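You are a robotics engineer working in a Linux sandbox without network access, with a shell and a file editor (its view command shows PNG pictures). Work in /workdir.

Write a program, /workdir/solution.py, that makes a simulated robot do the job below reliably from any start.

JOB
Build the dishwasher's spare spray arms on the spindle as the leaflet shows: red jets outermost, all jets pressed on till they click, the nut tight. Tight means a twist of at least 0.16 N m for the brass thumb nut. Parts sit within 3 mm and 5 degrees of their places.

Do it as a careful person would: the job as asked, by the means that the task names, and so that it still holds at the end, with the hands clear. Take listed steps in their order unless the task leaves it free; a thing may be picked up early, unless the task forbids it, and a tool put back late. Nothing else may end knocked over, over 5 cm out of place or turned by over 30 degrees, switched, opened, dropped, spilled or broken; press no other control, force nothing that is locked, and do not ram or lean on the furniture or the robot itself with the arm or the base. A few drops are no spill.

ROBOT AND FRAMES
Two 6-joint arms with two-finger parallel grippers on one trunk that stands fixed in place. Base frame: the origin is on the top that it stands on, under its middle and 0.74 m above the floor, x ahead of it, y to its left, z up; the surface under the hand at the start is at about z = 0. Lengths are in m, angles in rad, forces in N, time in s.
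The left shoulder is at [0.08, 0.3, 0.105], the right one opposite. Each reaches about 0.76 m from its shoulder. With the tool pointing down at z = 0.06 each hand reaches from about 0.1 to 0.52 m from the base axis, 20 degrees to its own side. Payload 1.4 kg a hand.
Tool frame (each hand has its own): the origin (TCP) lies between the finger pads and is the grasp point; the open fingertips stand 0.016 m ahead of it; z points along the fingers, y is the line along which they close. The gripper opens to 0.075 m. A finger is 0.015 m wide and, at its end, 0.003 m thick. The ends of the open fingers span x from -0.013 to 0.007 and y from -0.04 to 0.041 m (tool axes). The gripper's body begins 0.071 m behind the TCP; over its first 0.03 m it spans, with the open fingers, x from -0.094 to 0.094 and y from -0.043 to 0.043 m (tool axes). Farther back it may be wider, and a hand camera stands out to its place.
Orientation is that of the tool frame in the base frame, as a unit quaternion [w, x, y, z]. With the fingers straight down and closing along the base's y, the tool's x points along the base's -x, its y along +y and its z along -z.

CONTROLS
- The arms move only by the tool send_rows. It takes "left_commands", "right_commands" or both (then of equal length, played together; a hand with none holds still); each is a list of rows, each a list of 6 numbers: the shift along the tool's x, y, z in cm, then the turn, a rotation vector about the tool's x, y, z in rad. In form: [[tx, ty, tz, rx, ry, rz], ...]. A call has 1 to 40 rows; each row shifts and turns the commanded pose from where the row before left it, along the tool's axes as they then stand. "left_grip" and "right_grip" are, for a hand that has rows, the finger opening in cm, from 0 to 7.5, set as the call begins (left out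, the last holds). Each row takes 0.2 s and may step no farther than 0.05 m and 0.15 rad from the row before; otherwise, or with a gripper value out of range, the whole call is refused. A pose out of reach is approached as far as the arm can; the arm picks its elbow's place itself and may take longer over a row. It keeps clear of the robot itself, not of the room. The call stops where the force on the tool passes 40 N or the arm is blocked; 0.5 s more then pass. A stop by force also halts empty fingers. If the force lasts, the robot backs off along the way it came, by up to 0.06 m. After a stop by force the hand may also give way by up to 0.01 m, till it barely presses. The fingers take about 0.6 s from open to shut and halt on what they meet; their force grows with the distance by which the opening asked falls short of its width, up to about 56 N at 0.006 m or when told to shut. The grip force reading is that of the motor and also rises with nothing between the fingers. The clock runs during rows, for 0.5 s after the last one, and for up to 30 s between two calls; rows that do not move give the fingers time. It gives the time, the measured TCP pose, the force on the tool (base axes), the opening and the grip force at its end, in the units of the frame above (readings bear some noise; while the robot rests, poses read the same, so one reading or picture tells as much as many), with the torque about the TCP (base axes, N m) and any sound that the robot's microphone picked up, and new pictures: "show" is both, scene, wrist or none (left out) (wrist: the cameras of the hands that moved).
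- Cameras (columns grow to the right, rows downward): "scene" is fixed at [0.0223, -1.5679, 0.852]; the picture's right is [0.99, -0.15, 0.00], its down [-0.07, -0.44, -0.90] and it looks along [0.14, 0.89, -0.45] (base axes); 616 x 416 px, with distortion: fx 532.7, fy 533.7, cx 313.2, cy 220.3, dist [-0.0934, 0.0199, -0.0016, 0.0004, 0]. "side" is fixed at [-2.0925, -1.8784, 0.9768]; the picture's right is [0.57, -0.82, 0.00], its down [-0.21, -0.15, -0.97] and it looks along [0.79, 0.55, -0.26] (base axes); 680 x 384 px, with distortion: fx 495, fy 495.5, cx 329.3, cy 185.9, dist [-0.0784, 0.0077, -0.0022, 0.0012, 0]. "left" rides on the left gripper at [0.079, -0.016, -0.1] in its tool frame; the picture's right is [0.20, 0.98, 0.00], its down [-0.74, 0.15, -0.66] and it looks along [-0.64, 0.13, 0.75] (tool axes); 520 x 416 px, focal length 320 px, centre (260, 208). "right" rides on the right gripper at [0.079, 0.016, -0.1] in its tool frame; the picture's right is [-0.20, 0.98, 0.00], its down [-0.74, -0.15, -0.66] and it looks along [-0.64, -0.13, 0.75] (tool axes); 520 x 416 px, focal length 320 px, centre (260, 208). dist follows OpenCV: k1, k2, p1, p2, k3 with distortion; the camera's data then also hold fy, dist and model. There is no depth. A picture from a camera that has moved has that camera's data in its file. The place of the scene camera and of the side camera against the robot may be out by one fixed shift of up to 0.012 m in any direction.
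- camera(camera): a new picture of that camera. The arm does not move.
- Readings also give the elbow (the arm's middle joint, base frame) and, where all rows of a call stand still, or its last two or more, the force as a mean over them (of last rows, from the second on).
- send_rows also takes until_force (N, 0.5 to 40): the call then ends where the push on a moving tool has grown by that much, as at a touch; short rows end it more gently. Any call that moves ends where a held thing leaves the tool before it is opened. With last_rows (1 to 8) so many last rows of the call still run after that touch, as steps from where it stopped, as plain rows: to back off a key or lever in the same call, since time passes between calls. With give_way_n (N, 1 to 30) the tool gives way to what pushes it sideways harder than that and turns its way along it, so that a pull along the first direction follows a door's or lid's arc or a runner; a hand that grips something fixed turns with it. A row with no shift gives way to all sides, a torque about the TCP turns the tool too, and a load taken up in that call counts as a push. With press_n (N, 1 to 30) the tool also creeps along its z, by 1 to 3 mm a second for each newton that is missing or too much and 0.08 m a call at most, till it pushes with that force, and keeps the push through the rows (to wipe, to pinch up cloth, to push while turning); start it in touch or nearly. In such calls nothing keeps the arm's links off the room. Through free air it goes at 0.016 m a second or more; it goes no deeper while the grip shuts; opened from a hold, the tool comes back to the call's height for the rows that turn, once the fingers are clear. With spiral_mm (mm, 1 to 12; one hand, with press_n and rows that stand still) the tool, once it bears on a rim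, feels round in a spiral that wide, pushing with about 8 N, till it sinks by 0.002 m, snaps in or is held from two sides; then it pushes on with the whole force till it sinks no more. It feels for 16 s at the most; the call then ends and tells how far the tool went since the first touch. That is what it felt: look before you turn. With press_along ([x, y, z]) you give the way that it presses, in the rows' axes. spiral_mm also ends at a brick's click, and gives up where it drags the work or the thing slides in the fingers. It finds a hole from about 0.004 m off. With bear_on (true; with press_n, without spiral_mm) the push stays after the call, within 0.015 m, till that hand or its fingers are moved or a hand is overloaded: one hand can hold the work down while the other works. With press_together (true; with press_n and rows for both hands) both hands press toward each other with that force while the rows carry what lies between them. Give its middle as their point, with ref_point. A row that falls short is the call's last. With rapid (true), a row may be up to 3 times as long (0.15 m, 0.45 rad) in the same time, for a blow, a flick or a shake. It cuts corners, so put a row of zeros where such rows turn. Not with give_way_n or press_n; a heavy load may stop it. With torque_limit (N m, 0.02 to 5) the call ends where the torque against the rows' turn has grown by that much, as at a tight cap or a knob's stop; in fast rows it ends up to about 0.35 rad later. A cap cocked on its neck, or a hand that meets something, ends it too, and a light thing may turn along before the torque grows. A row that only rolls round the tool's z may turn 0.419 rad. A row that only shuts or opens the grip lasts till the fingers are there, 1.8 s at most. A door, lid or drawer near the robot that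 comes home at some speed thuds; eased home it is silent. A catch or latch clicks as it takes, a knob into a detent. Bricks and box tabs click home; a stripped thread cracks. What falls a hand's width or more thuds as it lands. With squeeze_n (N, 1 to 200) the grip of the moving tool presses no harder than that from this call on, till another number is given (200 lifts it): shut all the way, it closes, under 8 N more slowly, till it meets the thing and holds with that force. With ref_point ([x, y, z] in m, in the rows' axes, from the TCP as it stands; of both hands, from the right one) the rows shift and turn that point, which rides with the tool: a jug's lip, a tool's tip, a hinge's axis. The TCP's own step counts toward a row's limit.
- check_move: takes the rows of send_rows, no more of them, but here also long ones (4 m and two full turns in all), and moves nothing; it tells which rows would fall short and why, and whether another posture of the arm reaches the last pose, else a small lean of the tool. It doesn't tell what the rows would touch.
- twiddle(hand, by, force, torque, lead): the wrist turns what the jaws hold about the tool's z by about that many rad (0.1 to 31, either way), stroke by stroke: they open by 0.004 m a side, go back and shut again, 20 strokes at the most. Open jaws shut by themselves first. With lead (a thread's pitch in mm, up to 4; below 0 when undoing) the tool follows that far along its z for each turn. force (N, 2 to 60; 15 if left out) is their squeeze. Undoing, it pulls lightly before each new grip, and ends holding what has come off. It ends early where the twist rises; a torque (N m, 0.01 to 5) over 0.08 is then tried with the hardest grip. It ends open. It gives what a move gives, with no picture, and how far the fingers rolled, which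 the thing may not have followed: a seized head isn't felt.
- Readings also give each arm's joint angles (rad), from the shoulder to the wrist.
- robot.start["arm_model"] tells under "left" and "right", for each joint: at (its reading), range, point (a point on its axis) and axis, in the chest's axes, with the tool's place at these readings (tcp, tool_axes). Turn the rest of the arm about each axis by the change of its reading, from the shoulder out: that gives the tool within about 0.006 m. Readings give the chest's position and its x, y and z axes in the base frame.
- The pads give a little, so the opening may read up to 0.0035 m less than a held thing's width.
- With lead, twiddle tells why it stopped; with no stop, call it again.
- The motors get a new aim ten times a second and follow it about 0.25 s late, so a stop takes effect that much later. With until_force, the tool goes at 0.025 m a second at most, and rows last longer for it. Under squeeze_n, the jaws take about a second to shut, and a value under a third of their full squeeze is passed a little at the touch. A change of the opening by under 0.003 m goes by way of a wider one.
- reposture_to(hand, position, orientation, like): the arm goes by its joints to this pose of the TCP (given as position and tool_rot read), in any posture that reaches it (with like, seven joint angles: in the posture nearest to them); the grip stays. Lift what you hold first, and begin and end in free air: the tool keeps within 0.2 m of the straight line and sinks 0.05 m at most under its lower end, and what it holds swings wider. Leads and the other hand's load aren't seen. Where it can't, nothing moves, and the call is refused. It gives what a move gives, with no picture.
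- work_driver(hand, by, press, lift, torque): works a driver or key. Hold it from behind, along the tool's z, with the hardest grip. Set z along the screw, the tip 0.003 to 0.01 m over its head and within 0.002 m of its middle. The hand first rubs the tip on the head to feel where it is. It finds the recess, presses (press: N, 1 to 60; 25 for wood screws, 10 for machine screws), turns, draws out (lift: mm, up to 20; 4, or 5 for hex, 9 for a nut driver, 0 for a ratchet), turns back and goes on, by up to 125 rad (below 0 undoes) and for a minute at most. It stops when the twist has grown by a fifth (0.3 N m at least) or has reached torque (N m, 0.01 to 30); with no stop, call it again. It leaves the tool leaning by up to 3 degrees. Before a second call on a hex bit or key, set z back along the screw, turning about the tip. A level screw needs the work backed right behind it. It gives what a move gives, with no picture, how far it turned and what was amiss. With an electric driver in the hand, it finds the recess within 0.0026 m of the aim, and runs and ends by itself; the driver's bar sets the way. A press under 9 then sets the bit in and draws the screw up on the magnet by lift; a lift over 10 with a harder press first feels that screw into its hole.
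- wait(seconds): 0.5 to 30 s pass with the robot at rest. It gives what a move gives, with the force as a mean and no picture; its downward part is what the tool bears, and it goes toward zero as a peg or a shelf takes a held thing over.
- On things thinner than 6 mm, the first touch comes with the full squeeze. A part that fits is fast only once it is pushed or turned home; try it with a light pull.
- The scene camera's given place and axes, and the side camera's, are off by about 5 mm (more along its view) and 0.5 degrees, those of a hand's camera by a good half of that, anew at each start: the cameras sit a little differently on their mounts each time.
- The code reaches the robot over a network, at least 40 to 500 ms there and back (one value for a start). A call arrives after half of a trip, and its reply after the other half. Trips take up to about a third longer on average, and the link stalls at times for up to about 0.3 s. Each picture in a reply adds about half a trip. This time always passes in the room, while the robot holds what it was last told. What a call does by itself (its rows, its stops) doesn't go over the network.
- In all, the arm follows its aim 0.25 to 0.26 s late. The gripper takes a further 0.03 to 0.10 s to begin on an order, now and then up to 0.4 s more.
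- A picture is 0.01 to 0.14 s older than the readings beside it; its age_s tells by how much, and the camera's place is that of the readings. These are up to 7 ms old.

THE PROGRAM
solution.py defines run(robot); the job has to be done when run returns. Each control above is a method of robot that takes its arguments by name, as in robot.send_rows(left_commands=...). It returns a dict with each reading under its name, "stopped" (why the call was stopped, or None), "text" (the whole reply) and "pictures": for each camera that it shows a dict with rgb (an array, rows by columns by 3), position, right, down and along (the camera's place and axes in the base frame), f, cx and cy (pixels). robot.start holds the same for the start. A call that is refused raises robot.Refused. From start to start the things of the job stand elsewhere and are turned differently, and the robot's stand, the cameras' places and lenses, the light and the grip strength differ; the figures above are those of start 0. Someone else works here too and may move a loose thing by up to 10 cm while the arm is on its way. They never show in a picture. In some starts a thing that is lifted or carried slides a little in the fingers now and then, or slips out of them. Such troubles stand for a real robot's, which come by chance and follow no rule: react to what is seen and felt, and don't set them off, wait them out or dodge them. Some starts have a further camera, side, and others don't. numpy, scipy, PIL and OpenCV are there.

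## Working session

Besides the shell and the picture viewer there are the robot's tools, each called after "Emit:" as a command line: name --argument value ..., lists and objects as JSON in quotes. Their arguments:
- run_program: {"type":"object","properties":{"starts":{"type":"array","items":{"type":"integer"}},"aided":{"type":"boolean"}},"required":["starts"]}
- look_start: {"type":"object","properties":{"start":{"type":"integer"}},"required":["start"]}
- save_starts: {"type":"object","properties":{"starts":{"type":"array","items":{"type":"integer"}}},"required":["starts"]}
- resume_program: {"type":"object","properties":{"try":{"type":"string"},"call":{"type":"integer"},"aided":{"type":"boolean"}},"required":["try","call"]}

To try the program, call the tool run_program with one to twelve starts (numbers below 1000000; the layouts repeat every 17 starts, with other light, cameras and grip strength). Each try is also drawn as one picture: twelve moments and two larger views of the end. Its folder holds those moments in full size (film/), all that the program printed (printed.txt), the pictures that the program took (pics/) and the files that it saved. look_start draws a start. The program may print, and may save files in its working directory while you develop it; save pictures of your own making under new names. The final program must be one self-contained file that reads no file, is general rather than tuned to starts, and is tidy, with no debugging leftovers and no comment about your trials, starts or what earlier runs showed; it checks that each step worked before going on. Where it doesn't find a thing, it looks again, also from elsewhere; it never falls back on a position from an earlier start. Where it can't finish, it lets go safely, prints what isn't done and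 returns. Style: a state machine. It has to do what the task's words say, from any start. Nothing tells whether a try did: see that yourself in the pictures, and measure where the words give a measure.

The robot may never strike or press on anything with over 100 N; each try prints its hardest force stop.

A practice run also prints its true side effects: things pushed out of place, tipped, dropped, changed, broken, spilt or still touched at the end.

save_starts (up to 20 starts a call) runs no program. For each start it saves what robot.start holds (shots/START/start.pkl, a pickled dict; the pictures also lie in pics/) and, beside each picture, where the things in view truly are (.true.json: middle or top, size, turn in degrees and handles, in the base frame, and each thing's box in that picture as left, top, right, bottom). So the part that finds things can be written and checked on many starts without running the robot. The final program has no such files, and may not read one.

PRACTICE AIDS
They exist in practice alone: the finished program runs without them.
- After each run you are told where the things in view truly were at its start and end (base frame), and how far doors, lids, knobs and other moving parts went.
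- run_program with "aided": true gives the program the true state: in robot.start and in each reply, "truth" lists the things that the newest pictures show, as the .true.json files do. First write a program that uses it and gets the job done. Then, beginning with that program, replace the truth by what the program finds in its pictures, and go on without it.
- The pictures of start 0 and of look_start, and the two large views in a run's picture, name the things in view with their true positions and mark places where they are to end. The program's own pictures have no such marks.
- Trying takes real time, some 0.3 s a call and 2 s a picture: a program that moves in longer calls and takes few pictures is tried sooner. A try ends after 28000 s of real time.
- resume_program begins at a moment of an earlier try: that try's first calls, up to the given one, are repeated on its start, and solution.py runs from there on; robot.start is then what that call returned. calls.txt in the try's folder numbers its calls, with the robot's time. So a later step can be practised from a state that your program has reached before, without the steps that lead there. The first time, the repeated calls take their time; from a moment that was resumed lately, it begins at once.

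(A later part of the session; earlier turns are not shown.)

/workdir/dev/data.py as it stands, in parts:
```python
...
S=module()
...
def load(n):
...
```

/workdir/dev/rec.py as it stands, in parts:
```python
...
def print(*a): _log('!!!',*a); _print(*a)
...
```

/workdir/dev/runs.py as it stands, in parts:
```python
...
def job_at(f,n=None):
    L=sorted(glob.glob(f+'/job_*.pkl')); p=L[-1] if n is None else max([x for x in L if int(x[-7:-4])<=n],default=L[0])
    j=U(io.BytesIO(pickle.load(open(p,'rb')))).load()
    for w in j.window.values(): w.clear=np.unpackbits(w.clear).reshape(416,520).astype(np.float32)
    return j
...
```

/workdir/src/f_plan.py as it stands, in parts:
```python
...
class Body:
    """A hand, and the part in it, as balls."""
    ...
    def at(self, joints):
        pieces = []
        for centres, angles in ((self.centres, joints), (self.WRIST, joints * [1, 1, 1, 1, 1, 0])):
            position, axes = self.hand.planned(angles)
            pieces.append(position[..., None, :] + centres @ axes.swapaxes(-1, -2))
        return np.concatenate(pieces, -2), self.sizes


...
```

```bash
cd /workdir && tail -n +291 src/g_job.py; cat dev/rec.py; cat dev/runs.py; cat mk.sh
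```

```text
        hand.settle(position + (thing.kind.height - thing.kind.grip + 0.002) * UP, axes, 0.002, 0.003, tries=2)
        arrived = hand.settle(position, axes, 0.0012)[2] < 0.004
        position, axes = hand.now()
        if arrived:
            hand.grip(0)
        self.bench.strike_off(thing)
        if not self.holds(thing.kind):
            print(f"the fingers didn't get the {thing.kind.name}")
            self.doubted.append(thing.top)
            self.rise(plan.opening)
            self.look()
            return self.choose
        self.hold = replace(plan.hold, foot=(thing.foot - position) @ axes * [1, 0, 1],
                            axes=axes.T @ rotation(plan.pick_yaw * UP))
        self.measure_hold(hand.shot(), 0.8 * UP)
        return self.carry

    def carry(self):
        """Brings the part above its goal, and looks at both."""
        self.count("carrying", 30)
        plan, kind = self.plan, self.hold.kind
        if plan.goal.nipple:
            plan.goal.foot = self.bench.nipple(*plan.goal.nipple) - NIPPLE * UP
        cost, plan.place_yaw = place_options(self.bench, self.hand, [self.hold], plan.goal)[0]
        if cost == np.inf:
            return self.find_spot
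        planned = plan.goal.foot
        self.travel(self.over_goal(plan.goal.hover))
        shot = self.look()
        if not self.holds(kind):
            return self.recover
        shift = self.measure_hold(shot, 2 * UP)
        if plan.goal.aside:
            return self.put_down
        if shift is None:
            print(f"the {kind.name} has shifted in the fingers")
            return self.find_spot
        plan.goal.foot = self.sight_goal(shot)
        if np.linalg.norm(plan.goal.foot - planned) > 0.01:
            return self.carry
        return self.press if kind.is_jet else self.start_nut if kind is NUT else self.thread

    def find_spot(self):
        """The part can't be fitted as it is held, so it is to be put down."""
        for spot in free_spots(self.bench, self.hold.kind):
            if place_options(self.bench, self.hand, [self.hold], spot)[0][0] < np.inf:
                self.plan.goal = spot
                return self.carry
        raise Stuck("no free spot on the mat")

    def put_down(self):
        kind, foot = self.hold.kind, self.plan.goal.foot
        self.hand.settle(*self.over_goal(0.0), 0.003, 0.0012, tries=2, spacing=0.004)
        self.rise(2 * kind.radius + ROOMY)
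        self.look()
        if all(np.linalg.norm(thing.foot - foot) > 0.02 for thing in self.bench.loose(kind)):
            self.doubted.append(foot)
        return self.choose

    # -- states: fitting

    def thread(self):
        """Lowers a part over the spindle's tip and shoulder to its seat."""
        hand, kind, bench = self.hand, self.hold.kind, self.bench
        hand.settle(*self.over_goal(SPINDLE_TIP + 0.004 - kind.seat), 0.001, 0.003)
        for height in (0.102 - kind.seat, 0.092 - kind.seat, 0.003):
            for radius in (0.0, 0.004, 0.007):
                sag = hand.sag
                if radius:
                    self.rub(height - 0.002, radius)
                if hand.settle(*self.over_goal(height), 0.002, 0.003, tries=2)[2] < 0.004:
                    break
                hand.sag = sag
            else:
                print(f"the {kind.name} doesn't slide down")
                return self.back_off("threading")
        if not self.holds(kind):
            return self.recover
        bench.stack.append(kind)
        if kind.is_arm:
            bench.yaws[kind] = self.plan.place_yaw
        self.rise(2 * kind.radius + ROOMY)
        return self.check_stack

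    def back_off(self, what):
        """Lifts a part that didn't go on, for another try; each second time, it is put down and gripped anew."""
        self.hand.glide(self.hand.line(*self.over_goal(self.plan.goal.hover), 0.005))
        return self.carry if self.count(what, 11) % 2 else self.find_spot

    def check_stack(self):
        """Makes sure by a picture that the last part sits on the spindle."""
        bench, shot = self.bench, self.look()
        top = bench.axis(bench.stack_sections()[-1][2])
        for _ in range(3):
            if bench.spindle.seen_in(shot.joints):
                return self.choose
            shot = self.look_at(circle(top, 0.02, count=8)[0] + 0.01 * UP, np.ones(8))
        if not bench.spindle.seen_in(shot.joints):
            print(f"the {bench.stack[-1].name} isn't on the spindle")
            bench.yaws.pop(bench.stack.pop(), None)
            self.tight = False
            self.doubted.append(top)
        return self.choose

    def press(self):
        """Presses a jet onto its nipple till it clicks."""
        hand, kind, goal = self.hand, self.hold.kind, self.plan.goal
        along = level(self.bench.yaws[goal.nipple[0]])
        hand.heard.clear()
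        hand.settle(*self.over_goal(NIPPLE + 0.003), 0.001, 0.002)
        for height, shift in PRESSING:
            if not hand.hears("snap"):
                hand.glide(hand.line(*self.over_goal(height, shift * along), 0.002), calming=3)
        if not hand.hears("snap"):
            print(f"the {kind.name} didn't click")
            return self.back_off("pressing")
        self.bench.jets[goal.nipple] = kind
        position, axes = hand.now()
        hand.glide(hand.line(position - max((self.held_foot() - goal.foot)[2], 0) * UP, axes, 0.005))
        self.rise(2 * kind.radius + ROOMY)
        self.look()
        return self.choose

    def turn_arm(self):
        """Turns an arm on the spindle, with a finger on each side of its bar."""
        bench, (arm, angle) = self.bench, self.turning
        self.count("turning the arms", 20)
        for angle in np.clip(angle, -0.8, 0.8) * np.array([1, 0.5, 0.25]):
            if (found := plan_turn(bench, arm, angle)) is not None:
                break
        else:
            print(f"no hand can turn the {arm.name} just now")
            return self.choose
        (hand, hold), target, foot = found, bench.yaws[arm] + angle, bench.axis(arm.seat)
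        self.use(hand)
        planned, width = bench.yaws[arm], 2 * arm.half_width
        self.travel(hold.tool_pose(foot + 0.03 * UP, planned), opening=width + ROOMY)
        self.look()
        if abs(bench.yaws[arm] - planned) > 0.06:
            return self.choose
        hand.settle(*hold.tool_pose(foot, bench.yaws[arm]), 0.002, 0.002, tries=2)
        arc = np.linspace(bench.yaws[arm], target, int(abs(angle) / 0.04) + 3)
        hand.glide(hand.solve(*hold.tool_pose(foot, np.r_[[arc[0]] * 3, arc]), hand.aim)[0], opening=width + 0.002)
        hand.settle(*hold.tool_pose(foot, target), 0.001, 0.003, tries=2)
        bench.yaws[arm] = target
        self.rise(width + ROOMY)
        self.look()
        return self.choose

    def nut_arc(self, hold, foot, turn):
        """Joint waypoints that take the hand round the nut, to this far clockwise from a stroke's beginning."""
        done = wrap(self.plan.place_yaw - hold.yaw(self.hand.planned(self.hand.aim)[1]))
        turns = np.linspace(done, turn, int(abs(turn - done) / 0.12) + 2)[1:]
        return self.hand.solve(*hold.tool_pose(foot, self.plan.place_yaw - turns))[0]

    def start_nut(self):
        """Presses the nut lightly on the spindle's tip, and turns it till the thread takes it."""
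        hand, foot, on_tip = self.hand, self.plan.goal.foot, SPINDLE_TIP - NUT.seat

        def sunk():
            return (self.held_foot() - foot)[2] < on_tip - 0.002

        hand.settle(*self.over_goal(on_tip + 0.004), 0.0008, 0.002)
        for radius in (0.0, 0.004, 0.007):
            if radius:
                self.rub(on_tip - 0.009, radius)
            hand.glide(hand.line(*self.over_goal(on_tip - 0.009), 0.002), calming=3)
            if sunk():
                break
        hand.follow(self.nut_arc(self.hold, foot + (on_tip - 0.013) * UP, YAWS[STROKE]), rest=1)
        if not sunk():
            print("the thread didn't take the nut")
            hand.follow(self.nut_arc(self.hold, foot + (on_tip - 0.004) * UP, -0.1))
            return self.back_off("starting the nut")
        self.nut_seat = foot + (self.held_foot() - foot) * [0.5, 0.5, 0]
        self.bench.stack.append(NUT)
        self.bench.proud = NUT_CATCHES - NUT.seat
        self.hold = None
        hand.glide(hand.line(*hand.now(), 0.005))
        return self.screw

    def reach_nut(self):
        """Brings the open fingers round the nut on its thread again."""
        plan = self.plan
        self.use(plan.hand)
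        self.travel(plan.hold.tool_pose(self.nut + 0.02 * UP, plan.place_yaw), opening=2 * NUT.radius + ROOMY)
        self.hand.settle(*plan.hold.tool_pose(self.nut, plan.place_yaw))
        return self.screw

    def regrip_nut(self):
        """Opens, goes back to a stroke's beginning, and learns how far the hand trails on that way."""
        hand, hold = self.hand, self.plan.hold
        hand.follow(np.vstack([[hand.aim] * 3, self.nut_arc(hold, self.nut + self.lead, 0.0)]), rest=1,
                    opening=2 * NUT.radius + ROOMY)
        position, axes = hand.now()
        miss = position + axes @ hold.foot - self.nut
        self.lead = np.clip(self.lead - 0.4 * miss, -0.005, 0.005)
        if np.abs(miss).max() > 0.003:
            sag = hand.sag
            hand.settle(*hold.tool_pose(self.nut, self.plan.place_yaw), 0.0025, 0.002)
            hand.sag = sag
        return miss

    def screw(self):
        """Runs the nut down by one stroke, with a grip that slips when it bears."""
        hand = self.hand
        self.count("screwing the nut down", 45)
        self.bench.proud = max(0.0, self.bench.proud - NUT_PITCH * YAWS[STROKE] / (2 * np.pi))
        self.regrip_nut()
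        stroke = self.nut_arc(self.plan.hold, self.nut, YAWS[STROKE])
        hand.follow(np.vstack([[hand.aim] * 5, stroke]), rest=1, opening=0, squeeze_n=35)
        if not self.holds(NUT):
            raise Halted("the fingers lost the nut")
        return self.tighten if hand.twist > 0.24 else self.screw

    def tighten(self):
        """Turns the nut on with the full grip, a little at a time, till the twist is well over what is asked."""
        self.regrip_nut()
        self.hand.grip(0)
        for turn in np.arange(0.055, 1.1, 0.055):
            self.hand.follow(self.nut_arc(self.plan.hold, self.nut, turn), rest=2)
            if self.hand.twist > 0.45:
                self.tight, self.bench.proud = True, 0.0
                self.rise(2 * NUT.radius + ROOMY)
                return self.check_stack
        return self.screw

    # -- states: ending

    def inspect(self):
        """A last look at how the arms stand."""
        bench = self.bench
        for arm in bench.yaws:
            for _ in range(3):
                if arm not in bench.arms_seen:
                    self.look_at(np.array([bench.nipple(arm, d) + 0.012 * UP for d in arm.nipples]), np.ones(len(arm.nipples)))
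            if abs(bench.astray(arm)) > 0.05 and self.tries[arm, None] < 4:
                self.tries[arm, None] += 1
                self.turning = arm, bench.astray(arm)
                return self.turn_arm
        self.park()
        return None

    def recover(self):
        """After a stop or a slip: finds out what the hand holds, and goes on from there."""
        self.count("recovering", 10)
        if self.bench.spindle is None:
            return self.survey
        self.hand.sag = np.zeros(6)
        if self.hold is not None and self.holds(self.hold.kind):
            return self.carry
        if self.hold is not None:
            print(f"the {self.hold.kind.name} has slipped from the fingers")
            self.doubted.append(self.held_foot())
        self.rise(min(OPEN, max(self.hand.opening + SNUG, 0.045 if NUT in self.bench.stack else 0.03)))
        if NUT in self.bench.stack:
            return self.check_stack
        self.look()
        return self.choose

    def give_up(self):
        """Puts down what the hand holds, and takes it clear."""
        self.tries.clear()
        if self.hold is not None:
            self.find_spot()
            self.carry()
            self.put_down()
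        if self.bench.spindle is not None:
            self.rise(min(OPEN, self.hand.opening + SNUG))
            self.park()
        return None


def run(robot):
    Job(robot).run()


# ======================= DEV ONLY =======================
import pickle as _pk, time as _tm, functools as _ft, traceback as _tb
np.set_printoptions(precision=1,suppress=True,linewidth=200)
_NM={RING:'slide ring',WIDE:'wide wash arm',BUSH:'spacer bush',THIN:'thin rinse arm',NUT:'brass thumb nut',BLUE:'wash jet',RED:'drive jet',YELLOW:'rinse jet'}
_LOG=open('log.txt','w')
def _log(*a): _LOG.write(' '.join(map(str,a))+'\n'); _LOG.flush()
class Recorder:
    def __init__(s,r): s._r=r; s.start=r.start; s.Refused=r.Refused; s.log=[('start',{},s.strip(r.start))]; s.n=0; s.last=r.start; s.truth=[]; s.clock=0
    def strip(s,d): return {k:({c:{a:b for a,b in p.items() if a!='rgb'} for c,p in v.items()} if k=='pictures' else v) for k,v in d.items() if k!='text' or d.get('stopped') or d.get('heard')}
    def __getattr__(s,name):
        def call(**kw):
            s.n+=1
            try: d=getattr(s._r,name)(**kw)
            except s.Refused as e: s.log.append((name,None,str(e))); raise
            s.log.append((name,{k:(len(v) if k.endswith('commands') else v) for k,v in kw.items()},s.strip(d))); s.last=d; s.clock=d.get('clock',s.clock)
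            if d.get('pictures'): s.truth=d.get('truth',[])
            if d.get('heard') or d.get('stopped'): _log('      #%d'%s.n,'HEARD',d.get('heard'),'STOP',d.get('stopped'))
            return d
        return call
    def dump(s): _pk.dump(s.log,open('calls.pkl','wb'))
def _near(rob,kind,centre):
    c=[t for t in rob.truth if t['name']==_NM[kind]]
    if not c: return ''
    t=min(c,key=lambda t:np.linalg.norm(t['centre']-centre)); return 'true-believed %s tilt %s yaw %s'%(1000*(np.array(t['centre'])-centre),t['tilt'],t['yaw'])
def _wrap(cls,name,after):
    f=getattr(cls,name)
    @_ft.wraps(f)
    def g(self,*a,**k):
        r=f(self,*a,**k); after(self,r,*a,**k); return r
    setattr(cls,name,g)
def _state(name):
    f=getattr(Job,name)
    @_ft.wraps(f)
    def g(self):
        _log('#%d t=%.0f cpu=%.0f'%(self.robot.n,self.robot.clock,_tm.process_time()),name.upper()); 
        if name=='choose' and self.hold is None:
            rb=self.robot; self.robot=None
            for h in self.hands: h.robot=None
            try: _pk.dump(_plain(self),open('job_%03d.pkl'%rb.n,'wb'))
            finally:
                self.robot=rb
                for h in self.hands: h.robot=rb
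        r=f(self); p=self.plan
        if name=='choose' and r==self.fetch: _log('   plan',p.thing.kind.name,p.hand.side,'cost %.1f tilt %.2f open %.0f'%(p.cost,p.hold.tilt,p.opening*1e3),'at',p.thing.top*1e3,'yaw %.0f'%np.degrees(p.pick_yaw),'->',p.goal.foot*1e3,'aside'*p.goal.aside)
        if name=='choose' and r==self.turn_arm: _log('   turn',self.turning[0].name,'%.1f'%np.degrees(self.turning[1]))
        if name=='fetch': _log('   ',_near(self.robot,p.thing.kind,p.thing.top-p.thing.kind.height/2*UP))
        return r
    setattr(Job,name,g)
import io as _io
_KINDS={k.name:k for k in PARTS+(SPINDLE,)}
class _P(_pk.Pickler):
    def persistent_id(s,o):
        if isinstance(o,Kind): return ('kind',o.name)
        if isinstance(o,type) and o.__name__ in globals() and globals()[o.__name__] is o and o.__module__==Job.__module__: return ('class',o.__name__)
    def reducer_override(s,o):
        if type(o).__module__==Job.__module__ and not isinstance(o,(type,Kind)) and hasattr(o,'__dict__') and not callable(o):
            import copyreg; return copyreg._reconstructor,(type(o),object,None),dict(o.__dict__)
        return NotImplemented
class _U(_pk.Unpickler):
    def persistent_load(s,p): return _KINDS[p[1]] if p[0]=='kind' else globals()[p[1]]
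def _plain(job):
    j=copy(job); j.window={h:replace(w,rgb=None,tones=None,clear=np.packbits(w.clear>.5)) for h,w in job.window.items()}; b=_io.BytesIO(); _P(b).dump(j); return b.getvalue()
def _restore(path):
    j=_U(_io.BytesIO(_pk.load(open(path,'rb')))).load()
    for w in j.window.values(): w.clear=np.unpackbits(w.clear).reshape(416,520).astype(np.float32)
    return j
for _n in [n for n in 'survey search choose fetch grasp carry find_spot put_down thread check_stack press turn_arm start_nut reach_nut tighten inspect recover give_up upend tumble nudge'.split() if hasattr(Job,n)]: _state(_n)
_wrap(Hand,'settle',lambda h,r,p,*a,**k:_log('      settle #%d z %.0f miss'%(h.robot.n,p[2]*1e3),r*1e3,'sag',(h.sag*1e3).round()))
def _mh(j,r,shot,loose):
    p,R=j.hand.pose(shot.joints); h=j.hold; _log('      held #%d'%j.robot.n,'shift',None if r is None else r@R*1e3,'foot',h.foot*1e3,'w %.1f'%(j.hand.opening*1e3),_near(j.robot,h.kind,p+R@(h.foot+h.kind.height/2*h.axes[:,2])))
_wrap(Job,'measure_hold',_mh)
def _lk(j,shot):
    b=j.bench; sp=[s for s in b.spindle.sightings if s.joints is shot.joints]
    _log('      look #%d'%j.robot.n,'spindle',[(1e3*(s.at_height(b.spindle.top[2]+s.lift)-b.spindle.top)[:2],round(s.quality,2)) for s in sp],'arms',[(a.name[:4],round(float(np.degrees(b.yaws[a])),1),[(t['yaw'],t['tilt']) for t in j.robot.truth if t['name']==a.name]) for a in b.arms_seen],'new',[(t.kind.name,t.top*1e3) for t in b.things if len(t.sightings)==1 and t.seen_in(shot.joints)])
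_wrap(Job,'look',_lk)
_wrap(Job,'regrip_nut',lambda j,r:_log('      regrip #%d z %.1f'%(j.robot.n,j.nut[2]*1e3),r*1e3,'twist before',j.robot.log[-2][2].get(j.hand.side+'_wrist_torque'),'w',j.robot.log[-2][2].get(j.hand.side+'_width')))
_LINKS={}; _GL=[]
_wrap(Hand,'shot',lambda h,r:_LINKS.__setitem__(h.robot.n,r.joints))
_g=Hand.glide
def _glide(h,path,calming=0,opening=None):
    before=h.joints; _g(h,path,calming,opening); _GL.append((h.robot.n,h.side,len(path),calming,before,h.aim,h.sag,h.joints,h.opening))
Hand.glide=_glide
def _sg(j,r,shot):
    g=j.plan.goal; o=''
    if g.nipple:
        a,d=g.nipple; T=[t for t in j.robot.truth if t['name']==a.name]; m=j.bench.nipple(a,d)-NIPPLE*UP
        if T: o='true-goal %s'%(1e3*(min((np.array(T[0]['centre'][:2]+[r[2]*0+a.seat+a.height-NIPPLE])+s*d*level(np.radians(T[0]['yaw'])) for s in(1,-1)),key=lambda p:np.linalg.norm(p-r))-r))
    else: m=j.bench.axis(j.hold.kind.seat)
    _log('      goal shift',(r-m)*1e3,o)
_wrap(Job,'sight_goal',_sg)
_print=print
def print(*a): _log('!!!',*a); _print(*a)
RESUME=None
def run(robot):
    robot=Recorder(robot)
    try:
        if RESUME:
            job=_restore(RESUME); job.robot=robot; robot.n=int(RESUME.split('_')[-1][:-4])
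            for h in job.hands: h.robot=robot
            job.survey=job.choose
        else: job=Job(robot)
        job.run(); _print('clock',robot.clock,'cpu %.0f'%_tm.process_time(),'calls',robot.n)
    except Exception: _log(_tb.format_exc()); raise
    finally: robot.dump(); _pk.dump(_LINKS,open('links.pkl','wb')); _pk.dump(_GL,open('glides.pkl','wb'))
"""helpers to read a dev run: shots with truth, saved jobs"""
import sys; sys.path.insert(0,'dev')
from data import *
import json,io,re
KN={'slide ring':S.RING,'wide wash arm':S.WIDE,'spacer bush':S.BUSH,'thin rinse arm':S.THIN,'brass thumb nut':S.NUT,'wash jet':S.BLUE,'drive jet':S.RED,'rinse jet':S.YELLOW}
_K={k.name:k for k in S.PARTS+(S.SPINDLE,)}
class U(pickle.Unpickler):
    def persistent_load(s,p): return _K[p[1]] if p[0]=='kind' else getattr(S,p[1])
def job_at(f,n=None):
    L=sorted(glob.glob(f+'/job_*.pkl')); p=L[-1] if n is None else max([x for x in L if int(x[-7:-4])<=n],default=L[0])
    j=U(io.BytesIO(pickle.load(open(p,'rb')))).load()
    for w in j.window.values(): w.clear=np.unpackbits(w.clear).reshape(416,520).astype(np.float32)
    return j
def states(f):
    return [(int(m[1]),m[2]) for m in (re.match(r'#(\d+) t=\d+ cpu=\d+ (\w+)',l) for l in open(f+'/log.txt')) if m]
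def pictures(f,hands):
    """yields call number, state, shot, truth, path"""
    log=pickle.load(open(f+'/calls.pkl','rb')); st=states(f); H={h.side:h for h in hands}
    P=sorted((p for p in glob.glob(f+'/pics/*.png') if '/000_' not in p),key=lambda p:int(os.path.basename(p).split('_')[0])); i=0
    links=pickle.load(open(f+'/links.pkl','rb')) if os.path.exists(f+'/links.pkl') else {}
    for n,(name,kw,d) in enumerate(log):
        if n==0 or not isinstance(d,dict): continue
        for side,pic in (d.get('pictures') or {}).items():
            p=P[i]; i+=1; assert side in p,(p,n)
            h=H[side]; ax=h.picture_axes(pic)@h.mount[1].T; seed=np.array(d[side+'_joint angles'])[h.chain.used] if side+'_joint angles' in d else h.joints
            q=h.chain.inverse(pic['position']-ax@h.mount[0],ax,seed)[0]; h.joints=q
            s=S.Shot(h,cv2.imread(p)[...,::-1].copy(),links.get(n,q+h.bending(q)),d.get(side+'_width',.075),pic['f'],np.array([259.5,207.5])).locate(); s.q=q
            yield n,([x for k,x in st if k<n] or [''])[-1],s,d.get('truth',[]),p
#!/bin/sh
# ./mk.sh final | dev [resume.pkl]
cd /workdir
if [ "$1" = final ]; then cat src/*.py > solution.py; else cat src/*.py dev/rec.py > solution.py; [ -n "$2" ] && sed -i "s|^RESUME=None|RESUME='/workdir/$2'|" solution.py; fi
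python3 -m py_compile solution.py && wc -l solution.py
```

```bash
cd /workdir && ls runs | tail -15; grep -n "!!!\|STOP [^N]" runs/028_start33/log.txt | head -40; echo; grep -n "!!!\|STOP [^N]" runs/028_start41/log.txt | head -20; echo; grep -n "!!!" runs/028_start{30,31,32,34,35,37,42,43,45,46}/log.txt | head -70; cat dev/ev_plan.py
```

```text
027_start27
027_start28
027_start29
028_start30
028_start31
028_start32
028_start33
028_start34
028_start35
028_start37
028_start41
028_start42
028_start43
028_start45
028_start46
23:!!! the slide ring doesn't slide down
56:!!! stopped: a pose was out of reach
62:!!! stopped: a pose was out of reach
68:!!! stopped: a pose was out of reach
78:!!! stopped: a pose was out of reach
88:!!! stopped: a pose was out of reach
98:!!! stopped: a pose was out of reach
108:!!! stopped: a pose was out of reach
118:!!! stopped: a pose was out of reach
128:!!! stopped: a pose was out of reach
138:!!! stopped: a pose was out of reach
148:!!! stopped: a pose was out of reach
150:!!! can't go on: too many tries at recovering
152:!!! not done: wide wash arm, blue wash jet, red drive jet, spacer bush, thin rinse arm, yellow rinse jet, brass thumb nut, tightening the nut

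7:!!! the slide ring isn't where it was
57:!!! the yellow rinse jet isn't where it was
251:!!! the spacer bush isn't where it was
324:!!! the yellow rinse jet isn't where it was
381:!!! the yellow rinse jet didn't click
383:      #572 HEARD None STOP stopped in row 7 (left hand): the force on the tool passed its limit at 40 N (the readings are from after the stop); the commanded pose is now the measured one
384:!!! stopped: stopped in row 7 (left hand): the force on the tool passed its limit at 40 N (the readings are from after the stop); the commanded pose is now the measured one
387:      #576 HEARD None STOP stopped in row 5 (left hand): the force on the tool passed its limit at 40 N (the readings are from after the stop); the commanded pose is now the measured one
388:!!! stopped: stopped in row 5 (left hand): the force on the tool passed its limit at 40 N (the readings are from after the stop); the commanded pose is now the measured one
397:!!! the yellow rinse jet didn't click
487:!!! done

runs/028_start30/log.txt:24:!!! the slide ring isn't where it was
runs/028_start30/log.txt:305:!!! the yellow rinse jet didn't click
runs/028_start30/log.txt:394:!!! the brass thumb nut isn't where it was
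runs/028_start30/log.txt:455:!!! done
runs/028_start31/log.txt:13:!!! the slide ring isn't where it was
runs/028_start31/log.txt:23:!!! the slide ring isn't where it was
runs/028_start31/log.txt:43:!!! the fingers didn't get the slide ring
runs/028_start31/log.txt:163:!!! the blue wash jet didn't click
runs/028_start31/log.txt:375:!!! the thread didn't take the nut
runs/028_start31/log.txt:415:!!! done
runs/028_start32/log.txt:50:!!! the fingers didn't get the yellow rinse jet
runs/028_start32/log.txt:158:!!! the red drive jet isn't where it was
runs/028_start32/log.txt:300:!!! can't go on: no hand can get at the yellow rinse jet
runs/028_start32/log.txt:302:!!! not done: yellow rinse jet, brass thumb nut, tightening the nut
runs/028_start34/log.txt:319:!!! the yellow rinse jet didn't click
runs/028_start34/log.txt:334:!!! the yellow rinse jet isn't where it was
runs/028_start34/log.txt:413:!!! done
runs/028_start35/log.txt:23:!!! the slide ring doesn't slide down
runs/028_start35/log.txt:35:!!! the slide ring doesn't slide down
runs/028_start35/log.txt:49:!!! the slide ring isn't where it was
runs/028_start35/log.txt:166:!!! the blue wash jet didn't click
runs/028_start35/log.txt:174:!!! the blue wash jet didn't click
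runs/028_start35/log.txt:274:!!! the blue wash jet didn't click
runs/028_start35/log.txt:506:!!! done
runs/028_start37/log.txt:208:!!! the spacer bush isn't where it was
runs/028_start37/log.txt:407:!!! done
runs/028_start42/log.txt:63:!!! the wide wash arm isn't where it was
runs/028_start42/log.txt:133:!!! the blue wash jet isn't where it was
runs/028_start42/log.txt:329:!!! the yellow rinse jet didn't click
runs/028_start42/log.txt:344:!!! the brass thumb nut isn't where it was
runs/028_start42/log.txt:411:!!! done
runs/028_start43/log.txt:117:!!! the blue wash jet didn't click
runs/028_start43/log.txt:404:!!! done
runs/028_start45/log.txt:241:!!! the thin rinse arm isn't where it was
runs/028_start45/log.txt:396:!!! done
runs/028_start46/log.txt:63:!!! the wide wash arm isn't where it was
runs/028_start46/log.txt:322:!!! the yellow rinse jet didn't click
runs/028_start46/log.txt:330:!!! the yellow rinse jet didn't click
runs/028_start46/log.txt:364:!!! the yellow rinse jet didn't click
runs/028_start46/log.txt:372:!!! the yellow rinse jet didn't click
runs/028_start46/log.txt:457:!!! done
import sys,time; sys.path.insert(0,'dev')
from refcal import *
KN={v:k for k,v in NAME.items()}
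def job(n):
    log=pickle.load(open(folder(n)+'/calls.pkl','rb')); fake=Fake(log[0][2]); L,mat,E=pickle.load(open(f'dev/map{n}.pkl','rb'))
    J=S.Job(fake); B=J.bench
    for h in J.hands: h.error=E[h.side]
    for k,p,yaw,_ in truth(n): B.things.append(S.Thing(KN[k],p,yaw,[S.Sighting(KN[k],None,None,None,1)]*3))
    B.spindle=B.things[-1]; B.mat=B.spindle.top[:2]+np.array([[-.175,-.345],[.134,.345]]); return J
def way(B,h,q,pose,balls):
    O=S.Obstacles(B,h); up=S.column(balls,O,*h.planned(q),q); dn=S.column(balls,O,*pose); w=S.route(balls,O,up[-1],dn[-1])
    if w is None: return dn[0],-99
    return dn[0],int(1000*O.clearance(*balls.at(S.polyline(w,.03)),True).min())
if __name__=='__main__':
  for n in map(int,sys.argv[1:]):
    J=job(n); B=J.bench; t0=time.time(); out=[]; Q={h:S.PARK for h in B.hands}
    while True:
        try: st=J.choose()
        except S.Stuck as e: out.append('STUCK '+str(e)); break
        if st in(J.inspect,J.reach_nut): break
        if st==J.turn_arm:
            a,g=J.turning; g=np.clip(g,-.8,.8); out.append('TURN %s %.0f %s'%(NAME[a],np.degrees(g),S.plan_turn(B,a,g) is not None)); B.yaws[a]+=g; continue
        p=J.plan; k=p.thing.kind; h=p.hand
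        for o in B.hands:
            if o is not h: Q[o]=S.PARK
        q,w1=way(B,h,Q[h],p.hold.tool_pose(p.thing.foot+S.HOVER*S.UP,p.pick_yaw),S.Body(h,p.opening)); B.strike_off(p.thing)
        Q[h],w2=way(B,h,h.solve(*p.hold.tool_pose(p.thing.foot,p.pick_yaw))[0],p.hold.tool_pose(p.goal.foot+p.goal.hover*S.UP,p.place_yaw),S.Body(h,2*k.radius,p.hold))
        out.append(f"{'ASIDE-'*p.goal.aside}{NAME[k][:2]}{h.side[0].upper()}{p.hold.tilt*100:.0f}:{p.cost:.1f}"+(f"({w1},{w2})" if min(w1,w2)<15 else '')+('!yaw%d'%np.degrees(S.wrap(p.place_yaw-p.goal.yaw,np.pi)) if k.is_arm and abs(S.wrap(p.place_yaw-p.goal.yaw,np.pi))>.01 else ''))
        if p.goal.aside: B.things.append(S.Thing(k,p.goal.foot+k.height*S.UP,p.place_yaw,p.thing.sightings)); continue
        if k.is_jet: B.jets[p.goal.nipple]=k
        else: B.stack.append(k)
        if k.is_arm: B.yaws[k]=p.place_yaw
    print(n,'%.0fs'%(time.time()-t0),' '.join(out),'| fix',[S.plan_turn(B,a,.1) is not None for a in B.yaws],flush=True)
```

```bash
cd /workdir && sed -n 45,70p runs/028_start33/log.txt | cut -c1-260; python3 - <<'E'
import pickle
L=pickle.load(open('runs/028_start33/calls.pkl','rb'))
import numpy as np
for n,(name,kw,d) in enumerate(L):
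    if isinstance(d,dict) and any('reach' in k for k in d): print(n,name,{k:v for k,v in d.items() if 'reach' in k},d['left_joint angles'],d['left_position'],d['left_tool_rot']); 
E
```

```text
      held #133 shift [-0.6 -0.1 -0.7] foot [ 0.3 -0.1 19.8] w 12.1 true-believed [-2.1  0.2 -0.1] tilt 0 yaw 21.0
#133 t=336 cpu=43 CARRY
      settle #137 z 63 miss [ 1.3 -1.1 -1.2] sag [ 3. -1. -1. -1. -2. -4.]
      look #138 spindle [] arms [] new []
      held #138 shift [-0.1  0.3 -0.1] foot [ 0.2  0.2 19.7] w 12.1 true-believed [-1.8 -0.7  0.2] tilt 1 yaw 50.0
#138 t=346 cpu=44 PUT_DOWN
      settle #139 z 23 miss [ 0.  -0.1  0.1] sag [ 0. -1. -1. -1. -6. -5.]
      look #142 spindle [] arms [] new [('yellow rinse jet', array([239.7, -82.6,  18. ]))]
#142 t=357 cpu=44 CHOOSE
   plan wide wash arm left cost 1.8 tilt 0.15 open 58 at [162.2 243.5  26. ] yaw 277 -> [390.3  41.3  38. ] 
#142 t=357 cpu=47 FETCH
!!! stopped: a pose was out of reach
#148 t=377 cpu=47 RECOVER
      look #151 spindle [(array([ 4.8, -0.8]), 0.82)] arms [] new []
#151 t=383 cpu=48 CHOOSE
   plan wide wash arm left cost 1.8 tilt 0.15 open 58 at [162.8 243.6  26. ] yaw 277 -> [390.3  41.4  38. ] 
#151 t=383 cpu=49 FETCH
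!!! stopped: a pose was out of reach
#154 t=390 cpu=49 RECOVER
      look #157 spindle [(array([ 3.9, -0.1]), 0.86)] arms [] new []
#157 t=396 cpu=49 CHOOSE
   plan wide wash arm left cost 1.8 tilt 0.15 open 58 at [163.5 243.7  26.1] yaw 277 -> [390.3  41.4  38. ] 
#157 t=396 cpu=50 FETCH
!!! stopped: a pose was out of reach
#160 t=403 cpu=51 RECOVER
      look #163 spindle [(array([ 1., -0.]), 0.9)] arms [] new []
148 send_rows {'left hand out of reach, approached as far as the arm can': "row 10 (row 10: the arm would meet the robot's body; short by 0.007 m and 0.035 rad)"} [0.745, -0.747, 0.0, 2.449, 1.215, 1.415, -0.871] [0.152, 0.2255, 0.0825] [0.117, 0.722, 0.678, -0.07]
154 send_rows {'left hand out of reach, approached as far as the arm can': "row 10 (row 10: the arm would meet the robot's body; short by 0.01 m and 0.035 rad)"} [0.75, -0.742, 0.0, 2.435, 1.229, 1.415, -0.871] [0.1511, 0.2254, 0.0854] [0.114, 0.723, 0.677, -0.07]
160 send_rows {'left hand out of reach, approached as far as the arm can': "row 10 (row 10: the arm would meet the robot's body; short by 0.01 m and 0.035 rad)"} [0.737, -0.737, 0.0, 2.436, 1.227, 1.415, -0.88] [0.1522, 0.2264, 0.0846] [0.112, 0.723, 0.679, -0.069]
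168 send_rows {'left hand out of reach, approached as far as the arm can': "row 4 (row 4: the arm would meet the robot's body; short by 0.004 m and 0.017 rad)"} [0.712, -0.731, 0.0, 2.529, 1.119, 1.433, -0.702] [0.1524, 0.2274, 0.0608] [0.112, 0.65, 0.748, -0.068]
176 send_rows {'left hand out of reach, approached as far as the arm can': "row 4 (row 4: the arm would meet the robot's body; short by 0.006 m and 0.035 rad)"} [0.716, -0.742, 0.0, 2.527, 1.121, 1.433, -0.7] [0.1526, 0.2267, 0.0623] [0.117, 0.65, 0.748, -0.069]
184 send_rows {'left hand out of reach, approached as far as the arm can': "row 4 (row 4: the arm would meet the robot's body; short by 0.004 m and 0.017 rad)"} [0.719, -0.744, 0.0, 2.532, 1.114, 1.436, -0.695] [0.1526, 0.2265, 0.0613] [0.119, 0.649, 0.748, -0.068]
192 send_rows {'left hand out of reach, approached as far as the arm can': "row 4 (row 4: the arm would meet the robot's body; short by 0.004 m and 0.017 rad)"} [0.723, -0.747, 0.0, 2.536, 1.114, 1.44, -0.691] [0.1518, 0.227, 0.0606] [0.117, 0.65, 0.748, -0.067]
200 send_rows {'left hand out of reach, approached as far as the arm can': "row 4 (row 4: the arm would meet the robot's body; short by 0.004 m and 0.017 rad)"} [0.726, -0.747, 0.0, 2.536, 1.115, 1.44, -0.689] [0.1515, 0.2266, 0.0607] [0.118, 0.65, 0.748, -0.067]
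208 send_rows {'left hand out of reach, approached as far as the arm can': "row 4 (row 4: the arm would meet the robot's body; short by 0.006 m and 0.035 rad)"} [0.723, -0.749, 0.0, 2.529, 1.119, 1.44, -0.693] [0.1523, 0.2268, 0.0626] [0.12, 0.65, 0.747, -0.067]
216 send_rows {'left hand out of reach, approached as far as the arm can': "row 4 (row 4: the arm would meet the robot's body; short by 0.004 m and 0.017 rad)"} [0.728, -0.745, 0.0, 2.534, 1.112, 1.442, -0.693] [0.1523, 0.2263, 0.0608] [0.118, 0.652, 0.746, -0.066]
224 send_rows {'left hand out of reach, approached as far as the arm can': "row 4 (row 4: the arm would meet the robot's body; short by 0.006 m and 0.035 rad)"} [0.73, -0.747, 0.0, 2.531, 1.121, 1.44, -0.691] [0.1512, 0.2268, 0.0616] [0.116, 0.652, 0.746, -0.067]
```

```bash
cd /workdir && cat > /tmp/a.py <<'E'
import sys; sys.path.insert(0,'dev')
from runs import *
j=job_at('runs/028_start33',142); h=j.hands[1]; B=j.bench
print(h.chain.shoulder,h.chain.points,h.chain.low,h.chain.high)
for q in ([0.745,-0.747,2.449,1.215,1.415,-0.871],[0.712,-0.731,2.529,1.119,1.433,-0.702],[0.73,-0.747,2.531,1.121,1.44,-0.691]):
    q=np.array(q); c,s=S.Body(h,.058).at(q); 
    d=np.linalg.norm((c-h.chain.shoulder)[:,:2],axis=1)-s
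    for i in np.argsort(d)[:4]: print(i,len(d),c[i].round(3),s[i],d[i].round(3))
    print()
E
python3 /tmp/a.py
```

```text
[0.06 0.3  0.06] [[0.06 0.3  0.06]
 [0.08 0.3  0.1 ]
 [0.19 0.3  0.34]
 [0.44 0.3  0.35]
 [0.48 0.3  0.27]
 [0.44 0.3  0.24]] [-2.58 -1.54  0.03 -1.54  0.03 -2.06] [3.02 2.06 3.05 1.54 3.11 2.06]
34 175 [0.12 0.26 0.12] 0.0 0.066
35 175 [0.12 0.26 0.11] 0.0 0.069
36 175 [0.12 0.26 0.11] 0.0 0.072
156 175 [0.13 0.25 0.16] 0.014 0.073

169 175 [0.13 0.35 0.15] 0.021 0.065
34 175 [0.11 0.25 0.1 ] 0.0 0.07
35 175 [0.12 0.25 0.09] 0.0 0.072
166 175 [0.14 0.32 0.16] 0.009 0.074

169 175 [0.13 0.35 0.15] 0.021 0.064
34 175 [0.11 0.25 0.1 ] 0.0 0.069
35 175 [0.11 0.25 0.09] 0.0 0.071
166 175 [0.14 0.32 0.16] 0.009 0.073
```

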